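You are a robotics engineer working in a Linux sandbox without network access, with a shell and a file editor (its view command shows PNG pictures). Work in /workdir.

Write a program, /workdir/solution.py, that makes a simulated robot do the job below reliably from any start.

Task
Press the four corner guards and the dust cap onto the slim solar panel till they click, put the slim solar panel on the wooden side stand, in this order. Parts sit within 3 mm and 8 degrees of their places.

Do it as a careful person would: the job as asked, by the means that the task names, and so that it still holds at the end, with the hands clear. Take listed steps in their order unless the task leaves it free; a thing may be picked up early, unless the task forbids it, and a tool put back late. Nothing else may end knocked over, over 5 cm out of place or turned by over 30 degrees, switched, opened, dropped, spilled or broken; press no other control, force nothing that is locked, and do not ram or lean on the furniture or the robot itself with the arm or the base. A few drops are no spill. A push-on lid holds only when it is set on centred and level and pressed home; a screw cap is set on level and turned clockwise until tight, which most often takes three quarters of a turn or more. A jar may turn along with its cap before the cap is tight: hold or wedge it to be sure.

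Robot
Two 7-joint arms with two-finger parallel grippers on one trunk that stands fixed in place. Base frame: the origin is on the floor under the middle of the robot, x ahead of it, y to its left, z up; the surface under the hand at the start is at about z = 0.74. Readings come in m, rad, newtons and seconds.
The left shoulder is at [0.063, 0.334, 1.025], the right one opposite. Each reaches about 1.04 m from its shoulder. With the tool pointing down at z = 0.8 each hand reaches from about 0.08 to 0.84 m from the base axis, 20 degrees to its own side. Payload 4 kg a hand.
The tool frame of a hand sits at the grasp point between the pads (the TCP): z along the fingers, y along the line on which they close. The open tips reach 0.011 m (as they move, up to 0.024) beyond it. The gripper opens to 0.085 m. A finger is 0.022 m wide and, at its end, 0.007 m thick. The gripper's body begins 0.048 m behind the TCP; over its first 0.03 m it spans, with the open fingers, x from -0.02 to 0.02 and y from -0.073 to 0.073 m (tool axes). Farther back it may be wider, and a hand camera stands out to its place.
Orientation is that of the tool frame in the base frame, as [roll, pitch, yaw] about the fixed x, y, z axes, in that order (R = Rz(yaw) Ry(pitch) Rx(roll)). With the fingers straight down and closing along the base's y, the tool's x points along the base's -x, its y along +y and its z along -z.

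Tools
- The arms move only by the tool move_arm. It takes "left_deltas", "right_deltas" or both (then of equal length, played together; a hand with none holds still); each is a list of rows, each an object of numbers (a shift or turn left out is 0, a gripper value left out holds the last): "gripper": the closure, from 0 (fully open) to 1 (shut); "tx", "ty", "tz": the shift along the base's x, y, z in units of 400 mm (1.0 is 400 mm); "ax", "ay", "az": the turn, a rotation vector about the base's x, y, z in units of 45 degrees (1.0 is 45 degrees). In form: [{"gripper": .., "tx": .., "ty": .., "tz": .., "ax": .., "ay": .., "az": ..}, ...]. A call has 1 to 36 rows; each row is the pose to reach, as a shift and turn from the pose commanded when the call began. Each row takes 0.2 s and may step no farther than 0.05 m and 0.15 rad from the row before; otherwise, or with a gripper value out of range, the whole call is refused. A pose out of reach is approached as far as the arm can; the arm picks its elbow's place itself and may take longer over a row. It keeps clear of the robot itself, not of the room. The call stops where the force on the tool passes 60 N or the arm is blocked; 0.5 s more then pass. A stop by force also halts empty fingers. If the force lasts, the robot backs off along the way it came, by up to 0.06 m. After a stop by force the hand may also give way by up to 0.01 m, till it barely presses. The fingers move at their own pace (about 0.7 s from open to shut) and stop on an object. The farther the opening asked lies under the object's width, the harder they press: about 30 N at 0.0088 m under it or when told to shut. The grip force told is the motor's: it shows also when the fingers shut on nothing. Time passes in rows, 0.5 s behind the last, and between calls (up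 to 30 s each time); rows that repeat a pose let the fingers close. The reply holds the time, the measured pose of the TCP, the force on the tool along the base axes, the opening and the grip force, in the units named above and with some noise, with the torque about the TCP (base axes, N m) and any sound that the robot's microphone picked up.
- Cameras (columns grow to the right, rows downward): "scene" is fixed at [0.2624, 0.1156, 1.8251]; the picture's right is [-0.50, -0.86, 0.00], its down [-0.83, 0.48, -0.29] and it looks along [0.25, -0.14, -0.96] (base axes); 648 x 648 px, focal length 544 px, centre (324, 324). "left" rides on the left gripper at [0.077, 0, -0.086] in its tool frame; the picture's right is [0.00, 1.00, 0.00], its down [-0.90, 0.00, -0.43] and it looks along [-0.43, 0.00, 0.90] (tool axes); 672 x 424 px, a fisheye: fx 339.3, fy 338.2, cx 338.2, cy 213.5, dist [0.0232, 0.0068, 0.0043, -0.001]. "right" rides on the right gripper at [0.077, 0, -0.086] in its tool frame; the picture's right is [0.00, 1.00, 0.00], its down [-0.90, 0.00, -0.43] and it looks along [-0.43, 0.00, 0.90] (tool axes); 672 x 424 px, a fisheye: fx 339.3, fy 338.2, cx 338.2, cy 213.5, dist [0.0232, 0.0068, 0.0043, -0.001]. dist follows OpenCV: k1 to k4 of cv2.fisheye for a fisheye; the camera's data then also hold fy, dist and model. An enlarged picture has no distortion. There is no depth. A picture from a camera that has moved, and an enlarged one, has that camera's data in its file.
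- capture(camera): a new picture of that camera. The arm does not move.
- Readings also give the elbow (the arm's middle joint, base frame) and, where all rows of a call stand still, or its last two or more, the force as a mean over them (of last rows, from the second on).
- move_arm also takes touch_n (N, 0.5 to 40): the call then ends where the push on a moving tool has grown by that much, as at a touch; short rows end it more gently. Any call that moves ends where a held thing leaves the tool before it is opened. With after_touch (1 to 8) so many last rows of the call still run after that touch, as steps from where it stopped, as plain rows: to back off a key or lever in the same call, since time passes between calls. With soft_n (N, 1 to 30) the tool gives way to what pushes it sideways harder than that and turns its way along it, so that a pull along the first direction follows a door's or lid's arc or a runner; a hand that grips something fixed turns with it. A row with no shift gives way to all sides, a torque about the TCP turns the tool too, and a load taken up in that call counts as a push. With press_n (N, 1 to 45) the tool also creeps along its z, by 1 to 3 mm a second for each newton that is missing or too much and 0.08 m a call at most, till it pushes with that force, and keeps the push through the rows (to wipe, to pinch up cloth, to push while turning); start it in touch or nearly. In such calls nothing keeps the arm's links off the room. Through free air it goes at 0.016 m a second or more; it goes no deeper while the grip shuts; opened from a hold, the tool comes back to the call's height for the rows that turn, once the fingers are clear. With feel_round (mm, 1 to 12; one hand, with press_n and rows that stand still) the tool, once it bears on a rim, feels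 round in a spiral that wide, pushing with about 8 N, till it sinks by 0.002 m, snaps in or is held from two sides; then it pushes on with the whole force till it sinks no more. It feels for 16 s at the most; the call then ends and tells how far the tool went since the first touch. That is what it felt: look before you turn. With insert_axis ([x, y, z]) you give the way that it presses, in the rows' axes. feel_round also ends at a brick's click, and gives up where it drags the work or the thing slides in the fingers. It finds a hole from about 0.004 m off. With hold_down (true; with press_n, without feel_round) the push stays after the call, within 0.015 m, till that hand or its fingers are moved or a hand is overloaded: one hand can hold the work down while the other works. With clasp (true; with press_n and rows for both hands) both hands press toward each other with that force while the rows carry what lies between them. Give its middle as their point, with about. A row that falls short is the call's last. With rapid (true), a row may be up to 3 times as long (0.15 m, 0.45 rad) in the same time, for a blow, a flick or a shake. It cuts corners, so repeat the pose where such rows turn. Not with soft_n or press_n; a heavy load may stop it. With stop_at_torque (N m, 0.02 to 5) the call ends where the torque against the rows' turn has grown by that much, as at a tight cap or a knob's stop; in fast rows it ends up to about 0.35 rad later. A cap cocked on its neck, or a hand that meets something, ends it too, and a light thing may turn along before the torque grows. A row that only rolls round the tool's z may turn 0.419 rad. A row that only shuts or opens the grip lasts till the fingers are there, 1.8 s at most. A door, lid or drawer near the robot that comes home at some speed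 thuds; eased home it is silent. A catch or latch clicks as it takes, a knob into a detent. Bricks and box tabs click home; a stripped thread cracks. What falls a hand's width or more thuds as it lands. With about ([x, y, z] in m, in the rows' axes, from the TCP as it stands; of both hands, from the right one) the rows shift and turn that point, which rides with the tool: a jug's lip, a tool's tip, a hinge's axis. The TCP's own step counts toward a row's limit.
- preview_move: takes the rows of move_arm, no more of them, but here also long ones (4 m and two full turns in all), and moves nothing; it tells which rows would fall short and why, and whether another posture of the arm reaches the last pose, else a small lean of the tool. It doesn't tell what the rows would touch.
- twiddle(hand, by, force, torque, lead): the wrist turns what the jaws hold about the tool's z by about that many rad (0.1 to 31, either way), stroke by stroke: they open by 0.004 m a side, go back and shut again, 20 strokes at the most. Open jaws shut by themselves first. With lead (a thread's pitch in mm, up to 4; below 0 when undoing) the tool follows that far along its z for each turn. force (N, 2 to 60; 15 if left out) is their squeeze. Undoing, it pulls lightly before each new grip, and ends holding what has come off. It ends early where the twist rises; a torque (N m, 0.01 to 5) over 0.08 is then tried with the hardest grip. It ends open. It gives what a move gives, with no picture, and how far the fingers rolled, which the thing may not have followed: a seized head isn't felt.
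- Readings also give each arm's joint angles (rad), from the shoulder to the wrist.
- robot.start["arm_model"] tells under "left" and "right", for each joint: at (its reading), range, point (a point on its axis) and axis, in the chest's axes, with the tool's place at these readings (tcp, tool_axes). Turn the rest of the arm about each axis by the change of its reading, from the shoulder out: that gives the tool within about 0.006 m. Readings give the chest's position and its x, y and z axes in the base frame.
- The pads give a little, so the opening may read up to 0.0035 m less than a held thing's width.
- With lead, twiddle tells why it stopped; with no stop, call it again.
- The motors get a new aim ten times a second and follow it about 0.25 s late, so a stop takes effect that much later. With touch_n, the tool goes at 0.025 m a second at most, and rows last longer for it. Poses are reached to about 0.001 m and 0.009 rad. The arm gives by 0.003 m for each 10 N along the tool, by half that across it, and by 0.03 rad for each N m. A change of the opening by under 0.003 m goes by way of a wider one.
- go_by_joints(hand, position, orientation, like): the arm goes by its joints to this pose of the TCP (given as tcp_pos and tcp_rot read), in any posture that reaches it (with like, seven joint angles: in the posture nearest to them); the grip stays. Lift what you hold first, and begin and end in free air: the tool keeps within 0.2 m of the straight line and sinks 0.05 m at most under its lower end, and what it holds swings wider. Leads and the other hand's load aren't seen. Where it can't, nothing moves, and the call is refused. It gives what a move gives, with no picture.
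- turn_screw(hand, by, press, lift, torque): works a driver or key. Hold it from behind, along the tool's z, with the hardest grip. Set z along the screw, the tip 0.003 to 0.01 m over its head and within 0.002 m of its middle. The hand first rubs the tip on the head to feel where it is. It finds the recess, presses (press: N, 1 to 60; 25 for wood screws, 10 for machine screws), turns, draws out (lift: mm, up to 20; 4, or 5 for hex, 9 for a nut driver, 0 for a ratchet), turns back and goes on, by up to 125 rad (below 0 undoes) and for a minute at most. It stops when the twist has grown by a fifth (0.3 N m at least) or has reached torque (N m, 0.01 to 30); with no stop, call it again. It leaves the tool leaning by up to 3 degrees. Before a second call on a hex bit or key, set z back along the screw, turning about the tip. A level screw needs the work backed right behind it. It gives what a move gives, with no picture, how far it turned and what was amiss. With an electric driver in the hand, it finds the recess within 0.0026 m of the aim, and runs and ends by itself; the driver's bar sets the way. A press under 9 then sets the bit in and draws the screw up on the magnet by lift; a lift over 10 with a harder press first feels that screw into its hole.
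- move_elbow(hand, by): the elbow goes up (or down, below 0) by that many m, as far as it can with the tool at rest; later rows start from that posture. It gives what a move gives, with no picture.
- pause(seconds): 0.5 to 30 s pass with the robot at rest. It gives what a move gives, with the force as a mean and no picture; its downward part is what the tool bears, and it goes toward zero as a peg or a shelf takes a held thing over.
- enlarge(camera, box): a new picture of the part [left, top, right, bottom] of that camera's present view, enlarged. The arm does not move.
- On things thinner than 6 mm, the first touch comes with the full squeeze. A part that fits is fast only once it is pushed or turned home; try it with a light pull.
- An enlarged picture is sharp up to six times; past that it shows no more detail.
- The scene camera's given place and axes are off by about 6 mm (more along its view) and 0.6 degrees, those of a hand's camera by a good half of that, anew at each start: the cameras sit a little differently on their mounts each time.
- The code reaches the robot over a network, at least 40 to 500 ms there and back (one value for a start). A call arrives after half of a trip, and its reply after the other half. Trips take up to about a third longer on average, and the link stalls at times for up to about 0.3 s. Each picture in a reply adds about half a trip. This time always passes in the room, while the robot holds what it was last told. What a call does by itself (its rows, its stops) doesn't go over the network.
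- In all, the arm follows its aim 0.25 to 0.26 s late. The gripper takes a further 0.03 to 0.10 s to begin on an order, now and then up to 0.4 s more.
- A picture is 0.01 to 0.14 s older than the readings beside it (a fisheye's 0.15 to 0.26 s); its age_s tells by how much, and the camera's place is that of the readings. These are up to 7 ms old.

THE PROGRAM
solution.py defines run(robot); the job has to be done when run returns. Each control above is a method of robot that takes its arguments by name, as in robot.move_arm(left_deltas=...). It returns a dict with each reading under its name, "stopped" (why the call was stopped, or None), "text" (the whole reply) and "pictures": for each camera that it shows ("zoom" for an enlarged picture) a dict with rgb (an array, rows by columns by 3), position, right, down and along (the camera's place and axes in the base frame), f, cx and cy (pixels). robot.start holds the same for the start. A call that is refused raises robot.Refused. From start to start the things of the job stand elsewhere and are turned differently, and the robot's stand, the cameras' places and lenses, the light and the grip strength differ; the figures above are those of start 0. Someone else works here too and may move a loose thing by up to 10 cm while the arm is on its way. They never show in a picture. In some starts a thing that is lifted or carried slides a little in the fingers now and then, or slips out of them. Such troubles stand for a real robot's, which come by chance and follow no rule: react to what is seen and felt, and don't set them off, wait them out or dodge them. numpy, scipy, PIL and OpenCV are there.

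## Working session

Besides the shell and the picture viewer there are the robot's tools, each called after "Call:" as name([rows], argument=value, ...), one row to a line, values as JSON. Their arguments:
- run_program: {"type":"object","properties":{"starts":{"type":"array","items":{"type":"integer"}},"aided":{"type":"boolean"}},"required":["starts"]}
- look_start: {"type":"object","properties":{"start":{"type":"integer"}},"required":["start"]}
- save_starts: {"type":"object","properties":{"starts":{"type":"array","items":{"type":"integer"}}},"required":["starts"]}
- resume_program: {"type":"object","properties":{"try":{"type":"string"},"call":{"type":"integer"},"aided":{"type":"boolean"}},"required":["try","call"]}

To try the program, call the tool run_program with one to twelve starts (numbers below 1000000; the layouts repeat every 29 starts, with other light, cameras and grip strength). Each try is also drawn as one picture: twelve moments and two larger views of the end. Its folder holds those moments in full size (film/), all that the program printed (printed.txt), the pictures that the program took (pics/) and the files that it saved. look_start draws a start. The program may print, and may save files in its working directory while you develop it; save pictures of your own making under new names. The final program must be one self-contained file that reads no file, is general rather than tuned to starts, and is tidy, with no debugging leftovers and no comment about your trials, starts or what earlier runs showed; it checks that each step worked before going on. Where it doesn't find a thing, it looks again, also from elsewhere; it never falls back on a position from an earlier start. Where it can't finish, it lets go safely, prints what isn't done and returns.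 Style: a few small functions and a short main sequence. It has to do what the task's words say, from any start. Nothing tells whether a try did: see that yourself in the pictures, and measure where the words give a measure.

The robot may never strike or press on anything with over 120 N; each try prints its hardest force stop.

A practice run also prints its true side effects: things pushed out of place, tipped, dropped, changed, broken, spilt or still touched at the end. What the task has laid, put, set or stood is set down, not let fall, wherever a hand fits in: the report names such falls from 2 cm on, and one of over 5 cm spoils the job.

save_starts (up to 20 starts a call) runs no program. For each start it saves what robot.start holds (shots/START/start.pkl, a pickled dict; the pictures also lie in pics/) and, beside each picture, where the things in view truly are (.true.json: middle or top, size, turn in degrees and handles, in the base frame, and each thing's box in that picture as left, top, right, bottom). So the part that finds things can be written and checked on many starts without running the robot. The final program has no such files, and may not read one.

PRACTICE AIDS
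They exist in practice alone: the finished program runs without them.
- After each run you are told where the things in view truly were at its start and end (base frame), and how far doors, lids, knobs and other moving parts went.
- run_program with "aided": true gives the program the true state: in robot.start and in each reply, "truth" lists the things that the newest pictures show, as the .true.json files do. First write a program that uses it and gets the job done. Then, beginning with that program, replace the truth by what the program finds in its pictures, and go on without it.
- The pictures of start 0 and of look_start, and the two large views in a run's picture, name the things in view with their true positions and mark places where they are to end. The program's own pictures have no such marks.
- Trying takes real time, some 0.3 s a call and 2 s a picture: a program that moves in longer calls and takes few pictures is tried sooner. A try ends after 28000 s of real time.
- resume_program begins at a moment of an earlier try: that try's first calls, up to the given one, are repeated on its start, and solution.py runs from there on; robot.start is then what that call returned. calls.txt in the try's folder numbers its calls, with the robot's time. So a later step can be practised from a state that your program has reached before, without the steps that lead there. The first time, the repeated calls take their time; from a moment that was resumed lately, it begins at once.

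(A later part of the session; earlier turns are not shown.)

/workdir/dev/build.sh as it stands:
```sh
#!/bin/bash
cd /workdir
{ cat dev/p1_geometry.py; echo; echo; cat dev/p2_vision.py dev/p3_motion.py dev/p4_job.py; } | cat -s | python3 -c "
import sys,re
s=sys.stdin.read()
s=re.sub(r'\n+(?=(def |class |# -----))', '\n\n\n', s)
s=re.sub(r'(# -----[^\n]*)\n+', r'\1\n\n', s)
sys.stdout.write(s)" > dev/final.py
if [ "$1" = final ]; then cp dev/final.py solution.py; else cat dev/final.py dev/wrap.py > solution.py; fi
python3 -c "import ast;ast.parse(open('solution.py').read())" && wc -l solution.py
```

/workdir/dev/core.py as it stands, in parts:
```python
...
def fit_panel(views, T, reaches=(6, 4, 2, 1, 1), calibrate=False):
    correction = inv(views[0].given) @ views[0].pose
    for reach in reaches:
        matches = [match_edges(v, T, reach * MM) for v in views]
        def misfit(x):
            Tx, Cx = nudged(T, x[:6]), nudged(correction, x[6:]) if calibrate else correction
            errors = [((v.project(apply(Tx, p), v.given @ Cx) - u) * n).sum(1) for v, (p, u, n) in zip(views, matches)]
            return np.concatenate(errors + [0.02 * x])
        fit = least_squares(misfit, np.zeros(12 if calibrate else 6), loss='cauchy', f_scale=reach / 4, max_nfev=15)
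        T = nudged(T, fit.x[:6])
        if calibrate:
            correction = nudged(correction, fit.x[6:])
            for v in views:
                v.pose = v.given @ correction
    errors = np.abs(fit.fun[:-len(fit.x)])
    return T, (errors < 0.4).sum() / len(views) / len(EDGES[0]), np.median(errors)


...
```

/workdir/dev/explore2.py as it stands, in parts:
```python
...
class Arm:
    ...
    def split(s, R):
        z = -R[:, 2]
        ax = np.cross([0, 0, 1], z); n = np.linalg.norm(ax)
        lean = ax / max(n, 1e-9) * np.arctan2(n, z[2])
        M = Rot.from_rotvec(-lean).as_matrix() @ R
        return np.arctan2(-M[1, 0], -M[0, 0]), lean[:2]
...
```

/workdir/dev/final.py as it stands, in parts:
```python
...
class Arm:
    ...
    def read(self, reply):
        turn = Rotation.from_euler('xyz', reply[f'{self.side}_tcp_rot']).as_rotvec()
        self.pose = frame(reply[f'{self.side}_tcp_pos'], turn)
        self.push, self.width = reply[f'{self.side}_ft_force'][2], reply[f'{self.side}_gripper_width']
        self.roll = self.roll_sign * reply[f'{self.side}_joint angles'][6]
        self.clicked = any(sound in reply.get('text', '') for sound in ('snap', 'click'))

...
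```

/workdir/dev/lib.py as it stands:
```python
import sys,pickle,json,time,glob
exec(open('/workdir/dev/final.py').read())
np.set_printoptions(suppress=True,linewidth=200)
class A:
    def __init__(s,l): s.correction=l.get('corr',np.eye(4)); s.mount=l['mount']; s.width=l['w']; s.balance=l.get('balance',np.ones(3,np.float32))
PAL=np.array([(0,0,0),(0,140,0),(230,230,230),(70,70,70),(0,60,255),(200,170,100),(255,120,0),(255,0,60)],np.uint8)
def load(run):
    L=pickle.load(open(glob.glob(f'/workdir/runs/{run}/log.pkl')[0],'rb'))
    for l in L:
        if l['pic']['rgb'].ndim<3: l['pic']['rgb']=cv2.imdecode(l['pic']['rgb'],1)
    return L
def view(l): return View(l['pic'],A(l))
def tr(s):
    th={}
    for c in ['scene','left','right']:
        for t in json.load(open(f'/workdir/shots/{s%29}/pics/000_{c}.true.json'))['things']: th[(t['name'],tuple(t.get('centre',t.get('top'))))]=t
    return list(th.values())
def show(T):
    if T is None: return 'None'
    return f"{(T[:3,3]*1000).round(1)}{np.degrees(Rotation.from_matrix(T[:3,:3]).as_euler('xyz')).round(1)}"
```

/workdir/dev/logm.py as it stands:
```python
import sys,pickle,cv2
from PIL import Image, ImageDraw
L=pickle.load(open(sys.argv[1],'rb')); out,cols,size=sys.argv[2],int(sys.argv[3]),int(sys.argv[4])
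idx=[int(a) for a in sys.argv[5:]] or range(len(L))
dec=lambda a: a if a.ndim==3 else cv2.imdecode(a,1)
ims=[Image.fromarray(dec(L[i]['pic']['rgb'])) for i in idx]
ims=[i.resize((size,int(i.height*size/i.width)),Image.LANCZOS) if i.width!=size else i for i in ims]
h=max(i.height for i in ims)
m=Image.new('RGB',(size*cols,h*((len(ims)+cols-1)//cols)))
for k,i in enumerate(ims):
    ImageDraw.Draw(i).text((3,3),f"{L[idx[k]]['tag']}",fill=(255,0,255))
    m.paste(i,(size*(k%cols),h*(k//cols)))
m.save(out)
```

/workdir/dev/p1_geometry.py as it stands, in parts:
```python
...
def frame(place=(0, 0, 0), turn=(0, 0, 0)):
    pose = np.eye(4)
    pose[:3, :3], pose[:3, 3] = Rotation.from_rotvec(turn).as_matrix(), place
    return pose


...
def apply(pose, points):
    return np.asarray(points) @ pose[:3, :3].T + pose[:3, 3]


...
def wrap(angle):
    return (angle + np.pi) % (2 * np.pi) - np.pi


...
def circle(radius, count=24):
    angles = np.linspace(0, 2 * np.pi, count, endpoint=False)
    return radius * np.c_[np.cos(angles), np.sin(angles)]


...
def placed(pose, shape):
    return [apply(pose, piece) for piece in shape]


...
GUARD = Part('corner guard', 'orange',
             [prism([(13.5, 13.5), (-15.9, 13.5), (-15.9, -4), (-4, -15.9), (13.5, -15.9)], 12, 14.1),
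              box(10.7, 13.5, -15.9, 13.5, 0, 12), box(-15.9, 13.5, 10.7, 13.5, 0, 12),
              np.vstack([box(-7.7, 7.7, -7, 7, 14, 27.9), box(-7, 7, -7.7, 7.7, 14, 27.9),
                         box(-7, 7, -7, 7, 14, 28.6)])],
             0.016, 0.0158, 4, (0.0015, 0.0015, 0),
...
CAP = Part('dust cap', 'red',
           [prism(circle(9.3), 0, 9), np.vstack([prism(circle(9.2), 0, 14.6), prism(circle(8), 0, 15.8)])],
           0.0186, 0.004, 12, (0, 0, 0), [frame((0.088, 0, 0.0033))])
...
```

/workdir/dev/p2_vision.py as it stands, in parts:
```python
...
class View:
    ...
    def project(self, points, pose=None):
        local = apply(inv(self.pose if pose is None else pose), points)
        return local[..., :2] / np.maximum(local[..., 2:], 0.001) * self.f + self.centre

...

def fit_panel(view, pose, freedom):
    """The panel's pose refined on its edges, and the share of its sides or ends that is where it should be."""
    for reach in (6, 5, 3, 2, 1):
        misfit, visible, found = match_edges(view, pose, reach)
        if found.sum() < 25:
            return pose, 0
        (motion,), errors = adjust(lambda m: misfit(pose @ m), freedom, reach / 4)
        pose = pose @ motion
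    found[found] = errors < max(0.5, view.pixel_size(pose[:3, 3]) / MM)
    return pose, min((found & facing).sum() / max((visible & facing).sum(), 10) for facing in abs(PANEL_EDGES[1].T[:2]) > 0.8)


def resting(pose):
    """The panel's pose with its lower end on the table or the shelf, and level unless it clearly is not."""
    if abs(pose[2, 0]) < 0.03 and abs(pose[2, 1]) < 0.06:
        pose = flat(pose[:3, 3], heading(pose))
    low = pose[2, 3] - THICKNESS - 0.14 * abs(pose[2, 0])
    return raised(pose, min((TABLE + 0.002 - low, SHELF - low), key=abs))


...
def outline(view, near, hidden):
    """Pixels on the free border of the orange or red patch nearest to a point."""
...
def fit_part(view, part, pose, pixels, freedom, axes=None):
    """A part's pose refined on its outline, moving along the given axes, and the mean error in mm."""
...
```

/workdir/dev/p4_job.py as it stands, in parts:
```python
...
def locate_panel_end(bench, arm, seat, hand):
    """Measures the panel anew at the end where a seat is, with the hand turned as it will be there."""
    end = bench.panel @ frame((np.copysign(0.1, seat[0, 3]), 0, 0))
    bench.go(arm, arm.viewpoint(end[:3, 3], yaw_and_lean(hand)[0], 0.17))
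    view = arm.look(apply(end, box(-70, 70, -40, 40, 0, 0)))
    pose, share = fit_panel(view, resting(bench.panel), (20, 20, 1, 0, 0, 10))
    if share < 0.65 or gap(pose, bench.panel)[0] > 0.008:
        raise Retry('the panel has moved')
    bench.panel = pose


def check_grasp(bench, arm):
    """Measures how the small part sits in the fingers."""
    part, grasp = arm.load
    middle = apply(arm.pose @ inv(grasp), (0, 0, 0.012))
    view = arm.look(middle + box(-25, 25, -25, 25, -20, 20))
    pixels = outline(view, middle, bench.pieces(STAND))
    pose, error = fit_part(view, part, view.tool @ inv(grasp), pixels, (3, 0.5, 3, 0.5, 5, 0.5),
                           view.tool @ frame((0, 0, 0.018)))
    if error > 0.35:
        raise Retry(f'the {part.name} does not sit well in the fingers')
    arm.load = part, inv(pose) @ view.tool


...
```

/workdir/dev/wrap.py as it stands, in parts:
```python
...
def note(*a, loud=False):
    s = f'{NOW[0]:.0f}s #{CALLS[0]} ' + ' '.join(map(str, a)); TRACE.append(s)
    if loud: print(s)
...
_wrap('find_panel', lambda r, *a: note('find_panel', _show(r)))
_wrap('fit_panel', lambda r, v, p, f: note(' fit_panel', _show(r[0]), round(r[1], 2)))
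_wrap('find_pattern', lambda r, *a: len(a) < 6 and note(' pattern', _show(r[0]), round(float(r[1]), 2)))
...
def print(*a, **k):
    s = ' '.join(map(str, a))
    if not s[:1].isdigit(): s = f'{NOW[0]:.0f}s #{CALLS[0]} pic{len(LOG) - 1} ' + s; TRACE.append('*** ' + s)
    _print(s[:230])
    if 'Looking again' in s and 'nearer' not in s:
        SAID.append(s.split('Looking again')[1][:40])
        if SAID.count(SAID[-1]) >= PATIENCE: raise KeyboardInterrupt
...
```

```bash
cd /workdir; cp dev/final.py dev/good1.py; grep -B9 '\*\*\* .*Looking' runs/012_start0/trace.txt | cut -c1-150; python3 dev/logm.py runs/012_start0/log.pkl v/m.png 2 500 14 31
```

```text
98s #49    mv l 2 [594.5 237.4 836.4] [180.  -13.4 -10.9] F [-0.1, -0.4, 0.0] w 0.0403 0.1 q   
100s #50    mv l 8 [804.7 248.6 835.9] [179.8 -13.6 -10.8] F [0.5, 0.0, 0.5] w 0.0285 0.1 q [0.1, 1.1, 0.1, 0.7, -0.2, 1.1, 0.2]  
102s #51    mv l 2 [805.  248.6 802.6] [179.8 -13.6 -10.8] F [0.5, 0.3, -0.6] w 0.0285 0.0 q   
102s #52    mv l 1 [805.8 248.2 802.3] [179.8 -13.6 -10.8] F [0.2, -0.3, -0.5] w 0.0285 0.0 q   
103s #53    mv l 1 [805.7 248.2 802.3] [179.8 -13.6 -10.8] F [-0.2, 0.2, 0.1] w 0.0285 0.1 q   
104s #54    mv l 1 [806.9 248.5 802.5] [179.8 -13.6 -10.8] F [-0.1, -0.6, -0.6] w 0.0285 0.1 q   
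105s #55    mv l 1 [807.  248.5 801.1] [179.8 -13.6 -10.8] F [-0.2, 0.1, -0.1] w 0.0285 0.0 q   
106s #56    mv l 5 [806.7 247.9 780.8] [179.8 -13.6 -10.8] F [-1.3, -0.9, -0.1] w 0.0285 0.0 q   
108s #57    mv l 2 [806.7 247.9 781.1] [179.8 -13.6 -10.8] F [-0.4, -0.8, 0.2] w 0.0 21.8 q   
*** 108s #57 pic14 Looking again: the fingers missed the corner guard.
--
276s #170    mv r 4 [377.3 -31.1 831.8] [-180.     0.    56.1] F [0.2, -0.2, -0.8] w 0.0282 0.0 q   
277s #171    mv r 2 [376.9 -31.1 799.5] [-180.     0.1   56.1] F [0.6, 0.0, -0.5] w 0.0282 0.1 q   
279s #172    mv r 5 [376.8 -31.4 779.2] [-180.     0.1   56.1] F [-1.2, 0.1, -0.7] w 0.0282 0.0 q   
280s #173    mv r 2 [376.8 -31.4 779.4] [-180.     0.    56.1] F [0.1, 0.2, -0.6] w 0.016 29.7 q   
282s #174    mv r 5 [377.1 -31.7 849.7] [-180.     0.    56.1] F [0.6, -0.7, 1.0] w 0.016 29.5 q   
282s #174 picked right corner guard [377.4 -31.4 740. ][ 0.   0.  56.1] grasp [ 0.  -0.  39.9][180.   0.  -0.]
286s #175    mv r 18 [ 598.6 -102.   860.9] [179.8   0.  179.7] F [0.0, -0.3, -0.1] w 0.016 30.0 q [-0.0, 1.0, -1.0, 1.2, 0.8, 1.3, 2.2]  
286s #176   look 31 f 707
286s #176  fit_panel [557.2  -0.2 790.6][ 0.   0.  88.6] 0.61
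*** 286s #176 pic31 Looking again: the panel has moved.
```

View /workdir/runs/012_start0/film.png

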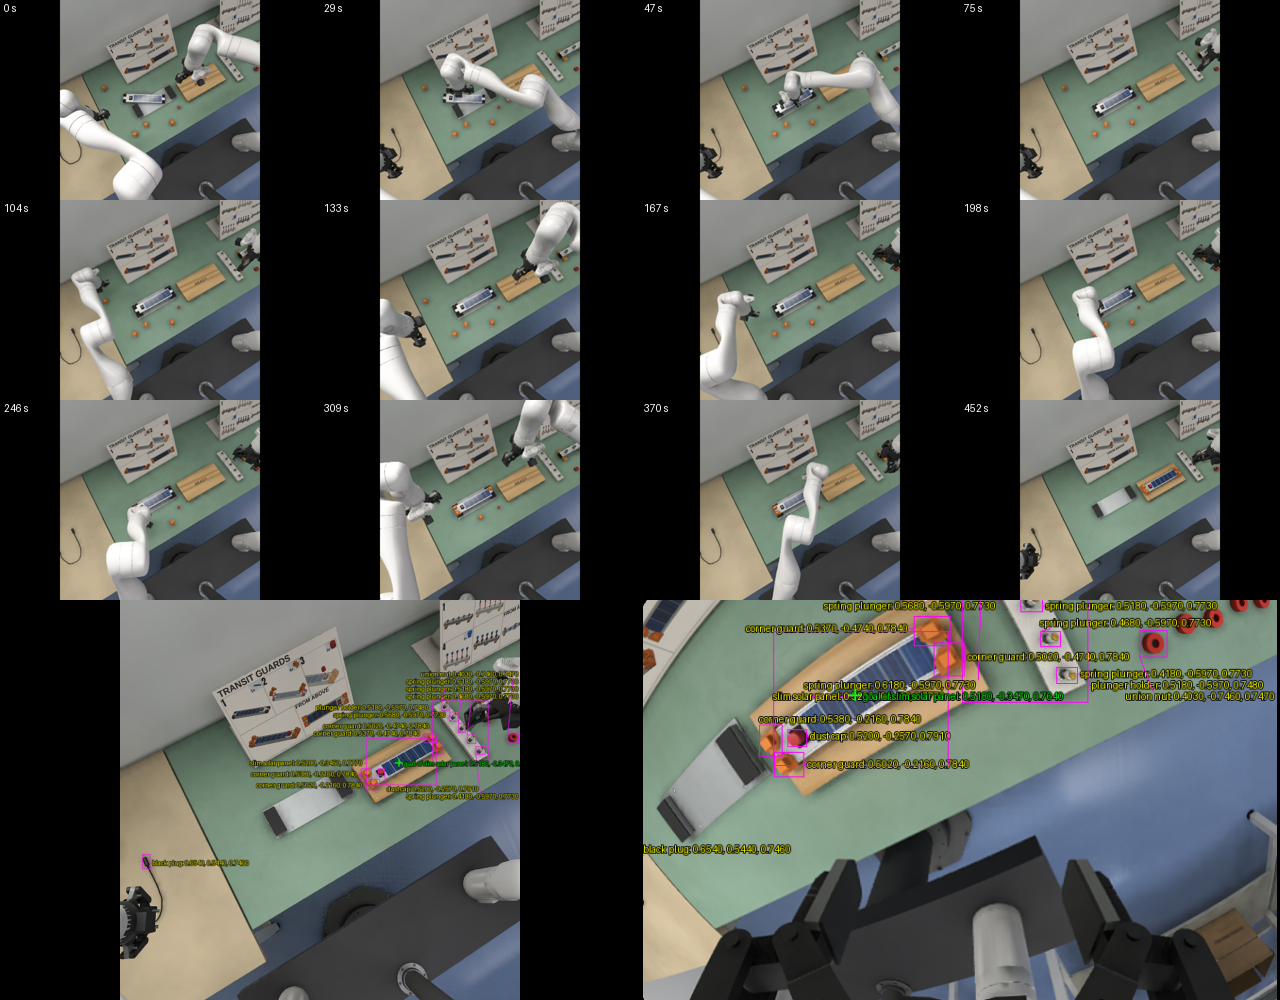

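View /workdir/v/m.png

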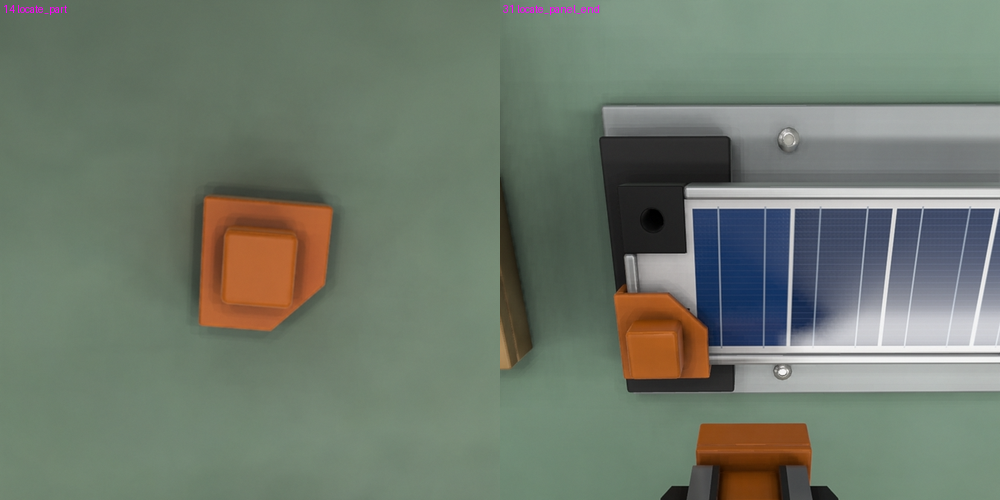

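```bash
cd /workdir && python3 - <<'E'
p=open('dev/p2_vision.py').read()
p=p.replace("def fit_panel(view, pose, freedom):","def fit_panel(view, pose, freedom, reaches=(6, 5, 3, 2, 1)):").replace("for reach in (6, 5, 3, 2, 1):","for reach in reaches:")
open('dev/p2_vision.py','w').write(p)
p=open('dev/p4_job.py').read()
p=p.replace("fit_panel(view, resting(bench.panel), (20, 20, 1, 0, 0, 10))","fit_panel(view, bench.panel, (20, 20, 0, 0, 0, 3), (4, 2, 1))").replace("share < 0.65 or gap","share < 0.55 or gap")
open('dev/p4_job.py','w').write(p)
p=open('dev/wrap.py').read()
p=p.replace("lambda r, v, p, f: note(' fit_panel'","lambda r, *a: note(' fit_panel'")
open('dev/wrap.py','w').write(p)
E
dev/build.sh; cat > dev/t10.py <<'E'
exec(open('dev/lib.py').read())
for r in sys.argv[1:]:
  for i,l in enumerate(load(r)):
    if 'panel_end' in l['tag']:
        p,s=fit_panel(view(l),resting(l['panel']),(20,20,0,0,0,3),(4,2,1)); print(r,i,l['side'],show(p),round(s,2))
E
python3 dev/t10.py 012_start0 012_start2; grep -h -E 'fit_part|survey' runs/012_start0/trace.txt | cut -c1-170
```

```text
937 solution.py
012_start0 22 left [555.7  -1.4 780. ][ 0.   0.  89.9] 1.0
012_start0 25 left [555.8  -0.8 780. ][ 0.   0.  90.1] 1.0
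012_start0 28 left [555.7  -0.5 780. ][ 0.  0. 90.] 1.0
012_start0 31 right [556.5  -1.1 780. ][ 0.   0.  89.7] 1.0
012_start0 39 left [556.   -0.7 780. ][ 0.   0.  89.9] 1.0
012_start0 42 right [556.   -1.4 780. ][ 0.   0.  89.6] 0.71
012_start2 13 left [558.6  98.  780. ][  0.    0.  -89.8] 0.96
012_start2 16 left [557.9  98.8 780. ][  0.    0.  -89.6] 0.98
012_start2 19 left [558.1  98.4 780. ][  0.    0.  -89.7] 1.0
012_start2 22 left [557.4  98.7 780. ][  0.    0.  -89.6] 1.0
012_start2 25 left [557.6  97.8 780. ][  0.    0.  -89.5] 1.0
15s #8 survey [('cor', [385.0, -35.0]), ('cor', [434.0, 207.0]), ('cor', [451.0, 118.0]), ('cor', [808.0, 246.0]), ('dus', [450.0, -126.0])]
141s #70 survey [('cor', [378.0, -33.0]), ('cor', [435.0, 210.0]), ('cor', [451.0, 122.0]), ('cor', [724.0, 278.0]), ('dus', [443.0, -124.0])]
185s #94  fit_part [ 0.7 -0.9  0.3][-0.2 -0.6 -0.2] 0.074 199
220s #122  fit_part [-0.3 -0.6 -0.7][-0.2 -1.6 -0.3] 0.095 151
254s #152  fit_part [-0.1 -0.2 -0.3][-0.  -1.1 -0.2] 0.074 197
325s #192 survey [('cor', [446.0, 17.0]), ('dus', [444.0, -125.0])]
360s #210  fit_part [-1.   0.1  1.3][-0.8 -1.   0.2] 0.086 137
395s #238  fit_part [ 0.2 -0.5  0.3][-6.8 -0.5  0.1] 0.292 136
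```

Call:
run_program(starts=[30,32,33,34,35,36,38,45])

```text
start 30: the program ran to its end; ended at 325 s after 222 calls; force stops 0; side effects: none; picture: runs/013_start30/film.png
truly, at the start (base frame, m): corner guard middle [0.661, 0.204, 0.754], turned 114.0 degrees; corner guard middle [0.407, -0.044, 0.754], turned 109.0 degrees; corner guard middle [0.602, 0.21, 0.754], turned 154.0 degrees; corner guard middle [0.36, -0.178, 0.754], turned -53.0 degrees; dust cap middle [0.413, -0.129, 0.748], turned 104.0 degrees; slim solar panel middle [0.592, -0.036, 0.757], turned -57.0 degrees; wooden side stand top [0.518, -0.347, 0.764], turned -90.0 degrees; leaflet middle [0.818, -0.018, 0.873], turned -90.0 degrees; black plug middle [0.654, 0.544, 0.746], turned -90.0 degrees
truly, at the end (base frame, m): corner guard middle [0.5, -0.218, 0.784], turned 90.0 degrees; corner guard middle [0.537, -0.476, 0.784], turned -90.0 degrees; corner guard middle [0.536, -0.218, 0.784], turned 0.0 degrees; corner guard middle [0.501, -0.476, 0.784], turned -180.0 degrees; dust cap middle [0.519, -0.435, 0.791], turned 104.0 degrees; slim solar panel middle [0.519, -0.347, 0.777], turned -90.0 degrees; wooden side stand top [0.518, -0.347, 0.764], turned -90.0 degrees; spring plunger middle [0.418, -0.597, 0.773], turned -90.0 degrees; spring plunger middle [0.468, -0.597, 0.773], turned -90.0 degrees; spring plunger middle [0.518, -0.597, 0.773], turned -90.0 degrees; spring plunger middle [0.568, -0.597, 0.773], turned -90.0 degrees; plunger holder middle [0.518, -0.597, 0.748], turned -90.0 degrees; spring plunger middle [0.618, -0.597, 0.773], turned -90.0 degrees; black plug middle [0.654, 0.544, 0.746], turned -90.0 degrees; union nut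 middle [0.403, -0.746, 0.747], turned 90.0 degrees
321s #221 pic32 Done: all five parts have clicked in, and the panel lies on the stand.

start 32: the program ran to its end; ended at 530 s after 318 calls; force stops 0; side effects: none; picture: runs/013_start32/film.png
truly, at the start (base frame, m): corner guard middle [0.563, 0.132, 0.754], turned -19.0 degrees; corner guard middle [0.546, 0.2, 0.754], turned 53.0 degrees; corner guard middle [0.766, 0.213, 0.754], turned -128.0 degrees; corner guard middle [0.546, 0.028, 0.754], turned -133.0 degrees; dust cap middle [0.845, 0.104, 0.748], turned 45.0 degrees; slim solar panel middle [0.658, -0.002, 0.777], turned -90.0 degrees; wooden side stand top [0.618, -0.347, 0.764], turned -90.0 degrees; leaflet middle [0.861, -0.195, 0.873], turned -88.0 degrees
truly, at the end (base frame, m): corner guard middle [0.635, -0.217, 0.784], turned 1.0 degrees; corner guard middle [0.6, -0.218, 0.784], turned 90.0 degrees; corner guard middle [0.602, -0.475, 0.784], turned -180.0 degrees; corner guard middle [0.637, -0.475, 0.784], turned -90.0 degrees; dust cap middle [0.619, -0.434, 0.791], turned 46.0 degrees; slim solar panel middle [0.618, -0.346, 0.777], turned -90.0 degrees; wooden side stand top [0.618, -0.347, 0.764], turned -90.0 degrees; spring plunger middle [0.518, -0.597, 0.773], turned -90.0 degrees; spring plunger middle [0.568, -0.597, 0.773], turned -90.0 degrees; spring plunger middle [0.618, -0.597, 0.773], turned -90.0 degrees; plunger holder middle [0.618, -0.597, 0.748], turned -90.0 degrees; spring plunger middle [0.668, -0.597, 0.773], turned -90.0 degrees
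129s #62 pic13 Looking again: the corner guard was brought nearer.
377s #232 pic33 Looking again: the dust cap was brought nearer.
526s #317 pic46 Done: all five parts have clicked in, and the panel lies on the stand.

start 33: the program ran to its end; ended at 292 s after 213 calls; force stops 0; side effects: none; picture: runs/013_start33/film.png
truly, at the start (base frame, m): corner guard middle [0.481, 0.184, 0.754], turned 88.0 degrees; corner guard middle [0.41, 0.243, 0.754], turned 138.0 degrees; corner guard middle [0.475, -0.093, 0.754], turned 106.0 degrees; corner guard middle [0.482, 0.113, 0.754], turned 6.0 degrees; dust cap middle [0.485, 0.03, 0.748], turned 168.0 degrees; slim solar panel middle [0.608, 0.048, 0.777], turned -90.0 degrees; wooden side stand top [0.568, -0.297, 0.764], turned -90.0 degrees
truly, at the end (base frame, m): corner guard middle [0.551, -0.166, 0.784], turned 91.0 degrees; corner guard middle [0.586, -0.166, 0.784], turned 0.0 degrees; corner guard middle [0.551, -0.424, 0.784], turned -180.0 degrees; corner guard middle [0.587, -0.424, 0.784], turned -90.0 degrees; dust cap middle [0.569, -0.383, 0.791], turned 168.0 degrees; slim solar panel middle [0.569, -0.295, 0.777], turned -90.0 degrees; wooden side stand top [0.568, -0.297, 0.764], turned -90.0 degrees; spring plunger middle [0.468, -0.547, 0.773], turned -90.0 degrees; spring plunger middle [0.518, -0.547, 0.773], turned -90.0 degrees; spring plunger middle [0.568, -0.547, 0.773], turned -90.0 degrees; plunger holder middle [0.568, -0.547, 0.748], turned -90.0 degrees; spring plunger middle [0.618, -0.547, 0.773], turned -90.0 degrees; spring plunger middle [0.668, -0.547, 0.773], turned -90.0 degrees; union nut middle [0.453, -0.696, 0.747], turned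 90.0 degrees
287s #211 pic30 Done: all five parts have clicked in, and the panel lies on the stand.

start 34: the program ran to its end; ended at 477 s after 260 calls; force stops 0; side effects: none; picture: runs/013_start34/film.png
truly, at the start (base frame, m): corner guard middle [0.605, 0.235, 0.754], turned -72.0 degrees; corner guard middle [0.403, 0.013, 0.754], turned -58.0 degrees; corner guard middle [0.51, 0.06, 0.754], turned 66.0 degrees; corner guard middle [0.492, -0.073, 0.754], turned 157.0 degrees; dust cap middle [0.719, 0.033, 0.748], turned -167.0 degrees; slim solar panel middle [0.608, -0.002, 0.777], turned -90.0 degrees; wooden side stand top [0.568, -0.347, 0.764], turned -90.0 degrees; spring plunger middle [0.468, -0.597, 0.773], turned -90.0 degrees; spring plunger middle [0.518, -0.597, 0.773], turned -90.0 degrees
truly, at the end (base frame, m): corner guard middle [0.588, -0.218, 0.784], turned 1.0 degrees; corner guard middle [0.552, -0.476, 0.784], turned -180.0 degrees; corner guard middle [0.552, -0.218, 0.784], turned 90.0 degrees; corner guard middle [0.588, -0.476, 0.784], turned -90.0 degrees; dust cap middle [0.57, -0.435, 0.791], turned -137.0 degrees; slim solar panel middle [0.57, -0.347, 0.777], turned -90.0 degrees; wooden side stand top [0.568, -0.347, 0.764], turned -90.0 degrees; spring plunger middle [0.468, -0.597, 0.773], turned -90.0 degrees; spring plunger middle [0.518, -0.597, 0.773], turned -90.0 degrees; spring plunger middle [0.568, -0.597, 0.773], turned -90.0 degrees; plunger holder middle [0.568, -0.597, 0.748], turned -90.0 degrees; spring plunger middle [0.618, -0.597, 0.773], turned -90.0 degrees; spring plunger middle [0.668, -0.597, 0.773], turned -90.0 degrees; union nut middle [0.453,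 -0.746, 0.747], turned 90.0 degrees; black plug middle [0.704, 0.544, 0.746], turned -90.0 degrees
127s #55 press corner guard False
325s #184 pic27 Looking again: the dust cap was brought nearer.
473s #259 pic40 Done: all five parts have clicked in, and the panel lies on the stand.

start 35: the program ran to its end; ended at 360 s after 228 calls; force stops 0; side effects: none; picture: runs/013_start35/film.png
truly, at the start (base frame, m): corner guard middle [0.458, 0.329, 0.754], turned 10.0 degrees; corner guard middle [0.52, 0.153, 0.754], turned -20.0 degrees; corner guard middle [0.646, 0.365, 0.754], turned 147.0 degrees; corner guard middle [0.515, 0.376, 0.754], turned -90.0 degrees; dust cap middle [0.434, 0.014, 0.748], turned 15.0 degrees; slim solar panel middle [0.658, 0.148, 0.777], turned -90.0 degrees; wooden side stand top [0.618, -0.197, 0.764], turned -90.0 degrees
truly, at the end (base frame, m): corner guard middle [0.635, -0.327, 0.784], turned -90.0 degrees; corner guard middle [0.599, -0.327, 0.784], turned -180.0 degrees; corner guard middle [0.636, -0.07, 0.784], turned 0.0 degrees; corner guard middle [0.6, -0.069, 0.784], turned 90.0 degrees; dust cap middle [0.617, -0.286, 0.791], turned 15.0 degrees; slim solar panel middle [0.618, -0.198, 0.777], turned -90.0 degrees; wooden side stand top [0.618, -0.197, 0.764], turned -90.0 degrees; spring plunger middle [0.518, -0.447, 0.773], turned -90.0 degrees; spring plunger middle [0.568, -0.447, 0.773], turned -90.0 degrees; spring plunger middle [0.618, -0.447, 0.773], turned -90.0 degrees; union nut middle [0.503, -0.596, 0.747], turned 90.0 degrees; plunger holder middle [0.618, -0.447, 0.748], turned -90.0 degrees; spring plunger middle [0.668, -0.447, 0.773], turned -90.0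 degrees; union nut middle [0.511, -0.663, 0.747], turned 90.0 degrees; spring plunger middle [0.718, -0.447, 0.773], turned -90.0 degrees
355s #227 pic30 Done: all five parts have clicked in, and the panel lies on the stand.

start 36: the program ran to its end; ended at 321 s after 231 calls; force stops 0; side effects: none; picture: runs/013_start36/film.png
truly, at the start (base frame, m): corner guard middle [0.533, 0.082, 0.754], turned 167.0 degrees; corner guard middle [0.624, 0.327, 0.754], turned -67.0 degrees; corner guard middle [0.504, -0.161, 0.754], turned 82.0 degrees; corner guard middle [0.451, 0.146, 0.754], turned 9.0 degrees; dust cap middle [0.503, 0.213, 0.748], turned -144.0 degrees; slim solar panel middle [0.658, 0.098, 0.777], turned -90.0 degrees; wooden side stand top [0.618, -0.247, 0.764], turned -90.0 degrees; spring plunger middle [0.518, -0.497, 0.773], turned -90.0 degrees; spring plunger middle [0.568, -0.497, 0.773], turned -90.0 degrees; spring plunger middle [0.618, -0.497, 0.773], turned -90.0 degrees; plunger holder middle [0.618, -0.497, 0.748], turned -90.0 degrees; spring plunger middle [0.668, -0.497, 0.773], turned -90.0 degrees
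truly, at the end (base frame, m): corner guard middle [0.637, -0.373, 0.784], turned -90.0 degrees; corner guard middle [0.638, -0.116, 0.784], turned 0.0 degrees; corner guard middle [0.601, -0.373, 0.784], turned -180.0 degrees; corner guard middle [0.602, -0.116, 0.784], turned 89.0 degrees; dust cap middle [0.619, -0.333, 0.791], turned -144.0 degrees; slim solar panel middle [0.619, -0.245, 0.777], turned -90.0 degrees; wooden side stand top [0.618, -0.247, 0.764], turned -90.0 degrees; spring plunger middle [0.518, -0.497, 0.773], turned -90.0 degrees; spring plunger middle [0.568, -0.497, 0.773], turned -90.0 degrees; spring plunger middle [0.618, -0.497, 0.773], turned -90.0 degrees; plunger holder middle [0.618, -0.497, 0.748], turned -90.0 degrees; union nut middle [0.503, -0.646, 0.747], turned 90.0 degrees; spring plunger middle [0.668, -0.497, 0.773], turned -90.0 degrees; union nut middle [0.511, -0.713, 0.747], turned 90.0 degrees; spring plunger middle [0.718, -0.497, 0.773], turned -90.0 degrees
316s #229 pic30 Done: all five parts have clicked in, and the panel lies on the stand.

start 38: the program ran to its end; ended at 333 s after 228 calls; force stops 0; side effects: none; picture: runs/013_start38/film.png
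truly, at the start (base frame, m): corner guard middle [0.746, 0.261, 0.754], turned -95.0 degrees; corner guard middle [0.414, 0.119, 0.754], turned 12.0 degrees; corner guard middle [0.732, 0.329, 0.754], turned 170.0 degrees; corner guard middle [0.735, 0.213, 0.754], turned -101.0 degrees; dust cap middle [0.459, 0.177, 0.748], turned -54.0 degrees; slim solar panel middle [0.608, 0.048, 0.777], turned -90.0 degrees; wooden side stand top [0.568, -0.297, 0.764], turned -90.0 degrees
truly, at the end (base frame, m): corner guard middle [0.552, -0.167, 0.784], turned 89.0 degrees; corner guard middle [0.586, -0.425, 0.784], turned -90.0 degrees; corner guard middle [0.587, -0.168, 0.784], turned 0.0 degrees; corner guard middle [0.551, -0.425, 0.784], turned 180.0 degrees; dust cap middle [0.569, -0.384, 0.791], turned -54.0 degrees; slim solar panel middle [0.569, -0.296, 0.777], turned -90.0 degrees; wooden side stand top [0.568, -0.297, 0.764], turned -90.0 degrees; spring plunger middle [0.468, -0.547, 0.773], turned -90.0 degrees; spring plunger middle [0.518, -0.547, 0.773], turned -90.0 degrees; spring plunger middle [0.568, -0.547, 0.773], turned -90.0 degrees; plunger holder middle [0.568, -0.547, 0.748], turned -90.0 degrees; spring plunger middle [0.618, -0.547, 0.773], turned -90.0 degrees; spring plunger middle [0.668, -0.547, 0.773], turned -90.0 degrees; union nut middle [0.453, -0.696, 0.747], turned 90.0 degrees
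330s #227 pic30 Done: all five parts have clicked in, and the panel lies on the stand.

start 45: the program ran to its end; ended at 680 s after 404 calls; force stops 0; side effects: none; picture: runs/013_start45/film.png
truly, at the start (base frame, m): corner guard middle [0.722, 0.184, 0.754], turned -39.0 degrees; corner guard middle [0.462, -0.057, 0.754], turned -94.0 degrees; corner guard middle [0.823, 0.211, 0.754], turned -141.0 degrees; corner guard middle [0.687, 0.288, 0.754], turned 151.0 degrees; dust cap middle [0.458, -0.115, 0.748], turned -76.0 degrees; slim solar panel middle [0.515, 0.298, 0.753], turned 72.0 degrees; wooden side stand top [0.568, -0.297, 0.764], turned -90.0 degrees; leaflet middle [0.776, -0.115, 0.873], turned -91.0 degrees; spring plunger middle [0.518, -0.547, 0.773], turned -90.0 degrees; spring plunger middle [0.468, -0.547, 0.773], turned -90.0 degrees; spring plunger middle [0.568, -0.547, 0.773], turned -90.0 degrees
truly, at the end (base frame, m): corner guard middle [0.584, -0.167, 0.784], turned 0.0 degrees; corner guard middle [0.584, -0.425, 0.784], turned -90.0 degrees; corner guard middle [0.549, -0.425, 0.784], turned 179.0 degrees; corner guard middle [0.549, -0.167, 0.784], turned 90.0 degrees; dust cap middle [0.567, -0.208, 0.791], turned -165.0 degrees; slim solar panel middle [0.567, -0.296, 0.777], turned 90.0 degrees; wooden side stand top [0.568, -0.297, 0.764], turned -90.0 degrees; spring plunger middle [0.468, -0.547, 0.773], turned -90.0 degrees; spring plunger middle [0.518, -0.547, 0.773], turned -90.0 degrees; spring plunger middle [0.568, -0.547, 0.773], turned -90.0 degrees; plunger holder middle [0.568, -0.547, 0.748], turned -90.0 degrees; spring plunger middle [0.618, -0.547, 0.773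], turned -90.0 degrees; spring plunger middle [0.668, -0.547, 0.773], turned -90.0 degrees; union nut middle [0.453, -0.696, 0.747], turned 90.0 degrees
53s #23 pic5 Looking again: the left arm stopped short: stopped in row 7 (left hand): the held thing left the tool; the commanded pose is now the measured one.
308s #170 pic26 Looking again: the corner guard was brought nearer.
589s #353 pic46 Looking again: the right arm stopped short: stopped in row 3 (right hand): the held thing left the tool; the commanded pose is now the measured one.
676s #402 pic54 Done: all five parts have clicked in, and the panel lies on the stand.
```

```bash
cd /workdir; grep -B7 -A3 '\*\*\* .*held thing' runs/013_start45/trace.txt | cut -c1-160; grep -E 'find_panel' runs/013_start45/trace.txt | sed -n '1,3p;$p' | cut -c1-100; echo; grep -B16 'False' runs/013_start34/trace.txt | cut -c1-120; grep -h 'fit_part' runs/013_*/trace.txt | awk '{print $(NF-1)}' | sort -n | tail -8 | tr '\n' ' '
```

```text
44s #18    mv l 1 [512.  301.2 784.3] [ 179.7   -0.1 -107.4] F [0.4, 0.2, -0.6] w 0.0764 0.1 q   
45s #19    mv l 1 [511.4 300.2 783.1] [ 179.7   -0.1 -107.4] F [-0.3, 1.1, -1.0] w 0.0764 0.1 q   
47s #20    mv l 5 [512.  298.6 762.4] [ 179.7   -0.1 -107.4] F [-0.2, 0.0, 0.3] w 0.0764 0.0 q   
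49s #21    mv l 2 [512.  299.1 763.1] [-179.8   -0.2 -107.4] F [0.4, 1.0, 3.9] w 0.058 28.1 q   
50s #22    mv l 3 [512.2 298.6 803.6] [-179.8   -0.1 -107.4] F [-0.2, 0.0, -2.1] w 0.058 27.8 q   
50s #22 picked left solar panel [511.7 300.  758. ][ 0.   0.  72.4] grasp [-0.   0.   5.5][180.   0. 180.]
53s #23    mv l 7 [528.7  47.4 800.9] [-179.8    0.   -89.6] F [0.0, -0.4, 0.4] w 0.0 23.1 q [0.2, 0.9, -0.7, 1.4, 0.6, 1.0, 0.6] stopped in row 7 (left hand): 
*** 53s #23 pic5 Looking again: the left arm stopped short: stopped in row 7 (left hand): the held thing left the tool; the commanded pose is now the measured o
55s #24    mv l 2 [528.7  47.4 801. ] [-179.8    0.   -89.6] F [-0.3, -0.6, 0.0] w 0.0097 0.2 q   
56s #25    mv l 3 [528.   46.6 833.3] [-179.7    0.   -89.6] F [-0.5, 0.1, 0.3] w 0.0097 0.1 q   
57s #26    mv r 2 [ 421.  -446.7 1080. ] [ 179.9   -0.1 -108.7] F [0.5, 0.3, 0.3] w 0.0849 0.0 q   
--
582s #348    mv r 1 [611.2  54.6 804.3] [-180.    -0.2   89.2] F [-0.3, 0.3, -0.3] w 0.0766 0.1 q   
582s #349    mv r 1 [608.8  52.9 805.4] [-180.    -0.2   89.2] F [0.7, 0.0, -0.1] w 0.0766 0.0 q   
584s #350    mv r 5 [607.1  52.  785.2] [-180.    -0.1   89.2] F [0.5, 0.0, 0.3] w 0.0766 0.0 q   
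586s #351    mv r 2 [607.8  51.7 785.9] [179.8  -0.1  89. ] F [2.1, -0.5, 1.3] w 0.058 27.7 q   
587s #352    mv r 2 [607.2  52.3 799.6] [-179.9    0.    89. ] F [0.9, 0.0, -2.6] w 0.058 28.0 q   
587s #352 picked right solar panel [608.7  52.8 780. ][ 0.   0.  88.8] grasp [ 0.  -0.   5.5][180.   0.  -0.]
589s #353    mv r 3 [523.6  54.9 799.6] [179.9  -0.2  88.9] F [-0.6, 0.6, -0.3] w 0.0 23.0 q  stopped in row 3 (right hand): the held thing left the tool; the c
*** 589s #353 pic46 Looking again: the right arm stopped short: stopped in row 3 (right hand): the held thing left the tool; the commanded pose is now the measu
591s #354    mv l 2 [ 419.8  449.7 1079.8] [179.9   0.  -26.6] F [-0.6, -0.6, -0.6] w 0.0386 0.2 q   
592s #355    mv l 1 [ 419.8  449.7 1079.8] [179.9   0.  -26.6] F [0.6, 0.4, 0.9] w 0.0386 0.1 q   
593s #356    mv r 2 [523.7  54.9 799.6] [179.9  -0.2  88.9] F [-0.1, 0.2, -0.2] w 0.0101 0.0 q   
37s #15 find_panel [511.7 300.  751. ][ 0.7 -0.3 72.4]
105s #44 find_panel [515.9 112.7 750.7][ 0.7 -0.4 87.2]
138s #65 find_panel [599.4  49.3 775.3][ 0.6 -0.3 90.6]
676s #402 find_panel [ 566.6 -296.1  779.5][ 1.3  0.4 90.1]

109s #40    mv l 1 [630.9 129.9 824.8] [179.8   3.3   0.2] F [1.1, -0.3, -0.4] w 0.016 34.8 q   
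110s #41    mv l 1 [631.5 130.4 823. ] [179.8   3.4   0.2] F [-0.4, -1.0, 0.3] w 0.016 35.1 q   
111s #42    mv l 1 [631.6 130.4 823.4] [179.8   3.3   0.2] F [0.5, 0.1, -0.3] w 0.016 35.0 q   
112s #43    mv l 1 [631.9 129.7 818.4] [179.8   3.3   0.2] F [0.1, 0.2, 1.6] w 0.016 34.8 q   
113s #44    mv l 1 [631.6 129.6 818.3] [179.9   3.2   0.3] F [0.7, 0.3, 2.1] w 0.016 34.4 q   
114s #45    mv l 1 [631.6 129.2 818.3] [179.9   3.3   0.3] F [0.4, 0.5, 3.4] w 0.016 34.6 q   
116s #46    mv l 1 [631.9 128.7 818.2] [179.8   3.3   0.2] F [-1.1, -0.6, 7.2] w 0.016 34.4 q   
117s #47    mv l 1 [632.2 128.5 818.1] [179.8   3.1   0.2] F [0.3, 0.9, 7.8] w 0.016 34.8 q   
118s #48    mv l 1 [632.4 128.3 818.1] [179.8   3.1   0.2] F [0.0, -0.2, 9.8] w 0.016 34.8 q   
119s #49    mv l 1 [632.9 127.9 817.9] [179.8   3.1   0.2] F [-1.1, 1.3, 11.5] w 0.016 34.6 q   
120s #50    mv l 1 [633.4 127.8 817.9] [179.6   3.    0.2] F [-0.3, 0.5, 13.2] w 0.016 34.8 q   
122s #51    mv l 1 [633.5 128.  817.8] [179.5   2.8   0.2] F [0.0, 1.0, 14.5] w 0.016 34.6 q   
123s #52    mv l 1 [633.6 128.  817.8] [179.5   2.8   0.2] F [-0.4, 0.6, 18.3] w 0.016 34.7 q   
124s #53    mv l 1 [634.  128.  817.8] [179.5   2.8   0.2] F [-0.1, 1.3, 19.8] w 0.016 34.9 q   
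125s #54    mv l 1 [634.6 127.6 817.7] [179.5   2.8   0.2] F [-2.0, -0.1, 21.5] w 0.016 34.5 q   
127s #55    mv l 5 [630.5 128.8 851.5] [179.7   3.4   0.2] F [0.7, 0.2, 0.9] w 0.016 34.7 q   
127s #55 press corner guard False
0.125 0.134 0.134 0.161 0.17 0.171 0.231 0.319 
```

```bash
cd /workdir && grep -v ' mv ' runs/013_start34/trace.txt | awk '/find_part/ && !f {f=1} f' | head -14 | cut -c1-150; grep 'fit_part' runs/013_*/trace.txt | awk '$(NF-1)>0.15' | cut -c1-140; grep -E '^(10[0-9]|13[0-9])s.* mv' runs/013_start34/trace.txt | cut -c1-110; cat > dev/over.py <<'E'
exec(open('/workdir/dev/lib.py').read())
ims=[]
for a in sys.argv[1:]:
    r,i=a.split(':'); l=load(r)[int(i)]; v=view(l); im=l['pic']['rgb'].copy()
    if 'check_grasp' in l['tag']:
        part=GUARD if 'guard' in l['load'][0] else CAP; g=l['load'][1]
        px=outline(v,apply(l['pose']@inv(g),(0,0,.012)),l['parts'])
        pose,e=fit_part(v,part,v.tool@inv(g),px,(3,.5,3,.5,5,.5),v.tool@frame((0,0,.018))); print(a,show(inv(v.tool@inv(g))@pose),e)
        for pc in placed(pose,part.shape): cv2.polylines(im,[cv2.convexHull(v.project(pc).astype(np.int32))],True,(0,255,0),1)
        for p in px.astype(int): cv2.circle(im,tuple(map(int,p)),1,(0,0,255),-1)
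    cv2.putText(im,a,(5,20),0,.6,(255,0,255),2); ims.append(cv2.resize(im,(500,500),interpolation=cv2.INTER_AREA))
while len(ims)%3 and len(ims)>3: ims.append(ims[0]*0)
cv2.imwrite('/workdir/v/m.png',np.vstack([np.hstack(ims[i:i+3]) for i in range(0,len(ims),3)])[...,::-1])
E
python3 dev/over.py 013_start34:14 013_start34:16 012_start0:43
```

```text
89s #29 find_part corner guard [606.9 234.4 740. ][  0.    0.  -71.5] near [605. 232. 740.]
101s #35 picked left corner guard [606.9 234.4 740. ][  0.    0.  -71.5] grasp [ 0.  -0.  39.9][180.   0.  -0.]
104s #37   look 13 f 709
104s #37  fit_panel [608.9  -1.5 780. ][  0.    0.  -89.8] 1.0
107s #39   look 14 f 1354
107s #39  fit_part [-0.2  0.8 -1.2][ 0.2 -3.5  0.1] 0.07 193
127s #55 press corner guard False
129s #57   look 15 f 702
129s #57  fit_panel [608.9  -1.7 780. ][  0.    0.  -89.8] 1.0
132s #59   look 16 f 1364
132s #59  fit_part [-0.2 -0.  -0. ][-0.   1.  -0.1] 0.07 194
149s #73 press corner guard True
154s #77   look 17 f 803
154s #77 find_part corner guard [510.   61.9 740. ][ 0.   0.  66.2] near [512.  61. 740.]
runs/013_start30/trace.txt:268s #179  fit_part [ 0.3 -0.7  0.5][-5.8  0.3 -0. ] 0.319 127
runs/013_start32/trace.txt:460s #270  fit_part [2.2 1.1 0.1][-2.9 -0.3 -0. ] 0.171 121
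runs/013_start34/trace.txt:399s #213  fit_part [-1.  -0.4 -0.4][-3.7  0.1  0. ] 0.161 101
runs/013_start38/trace.txt:272s #181  fit_part [ 0.8 -0.3  0.5][ 6.9 -0.5 -0.1] 0.231 182
runs/013_start45/trace.txt:540s #317  fit_part [-0.1  0.   0.7][-0.   4.4 -0. ] 0.17 101
101s #35    mv l 5 [606.8 234.4 848.8] [179.9   0.  -71.4] F [0.3, 0.6, -0.3] w 0.016 34.6 q   
104s #36    mv l 11 [566.7  97.5 861.2] [179.8   0.   -0.2] F [0.1, 0.7, -0.3] w 0.016 35.4 q [0.4, 0.8, -0.0,
107s #38    mv l 6 [627.2 129.1 834. ] [179.8  -0.1   0.3] F [0.5, 0.9, 0.8] w 0.016 35.2 q [0.3, 0.9, -0.0, 1
109s #40    mv l 1 [630.9 129.9 824.8] [179.8   3.3   0.2] F [1.1, -0.3, -0.4] w 0.016 34.8 q   
132s #58    mv l 6 [629.6 128.7 835.3] [179.7   3.4   0. ] F [-0.1, -0.7, 0.5] w 0.016 34.8 q [0.3, 0.9, -0.0,
134s #60    mv l 1 [630.  131.3 824.7] [179.7   2.6   0.6] F [-0.3, 0.4, 0.5] w 0.016 34.3 q   
135s #61    mv l 1 [631.1 128.9 822.9] [179.8   2.7   0.5] F [0.8, 0.2, -0.6] w 0.016 34.5 q   
136s #62    mv l 1 [632.  128.9 824.2] [179.8   2.7   0.5] F [1.0, 0.2, 0.4] w 0.016 34.8 q   
137s #63    mv l 1 [631.  130.1 824.2] [179.7   2.6   0.5] F [0.4, 0.4, 0.7] w 0.016 34.5 q   
138s #64    mv l 1 [631.4 129.9 818.4] [179.7   2.6   0.5] F [1.2, -0.3, 0.3] w 0.016 34.9 q   
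013_start34:14 [-0.2  0.8 -1.2][ 0.2 -3.5  0.1] 0.06989032589636189
013_start34:16 [-0.2 -0.  -0. ][-0.   1.  -0.1] 0.06960694773481013
012_start0:43 [ 0.2 -0.5  0.3][-6.8 -0.5  0.1] 0.29173210167002983
```

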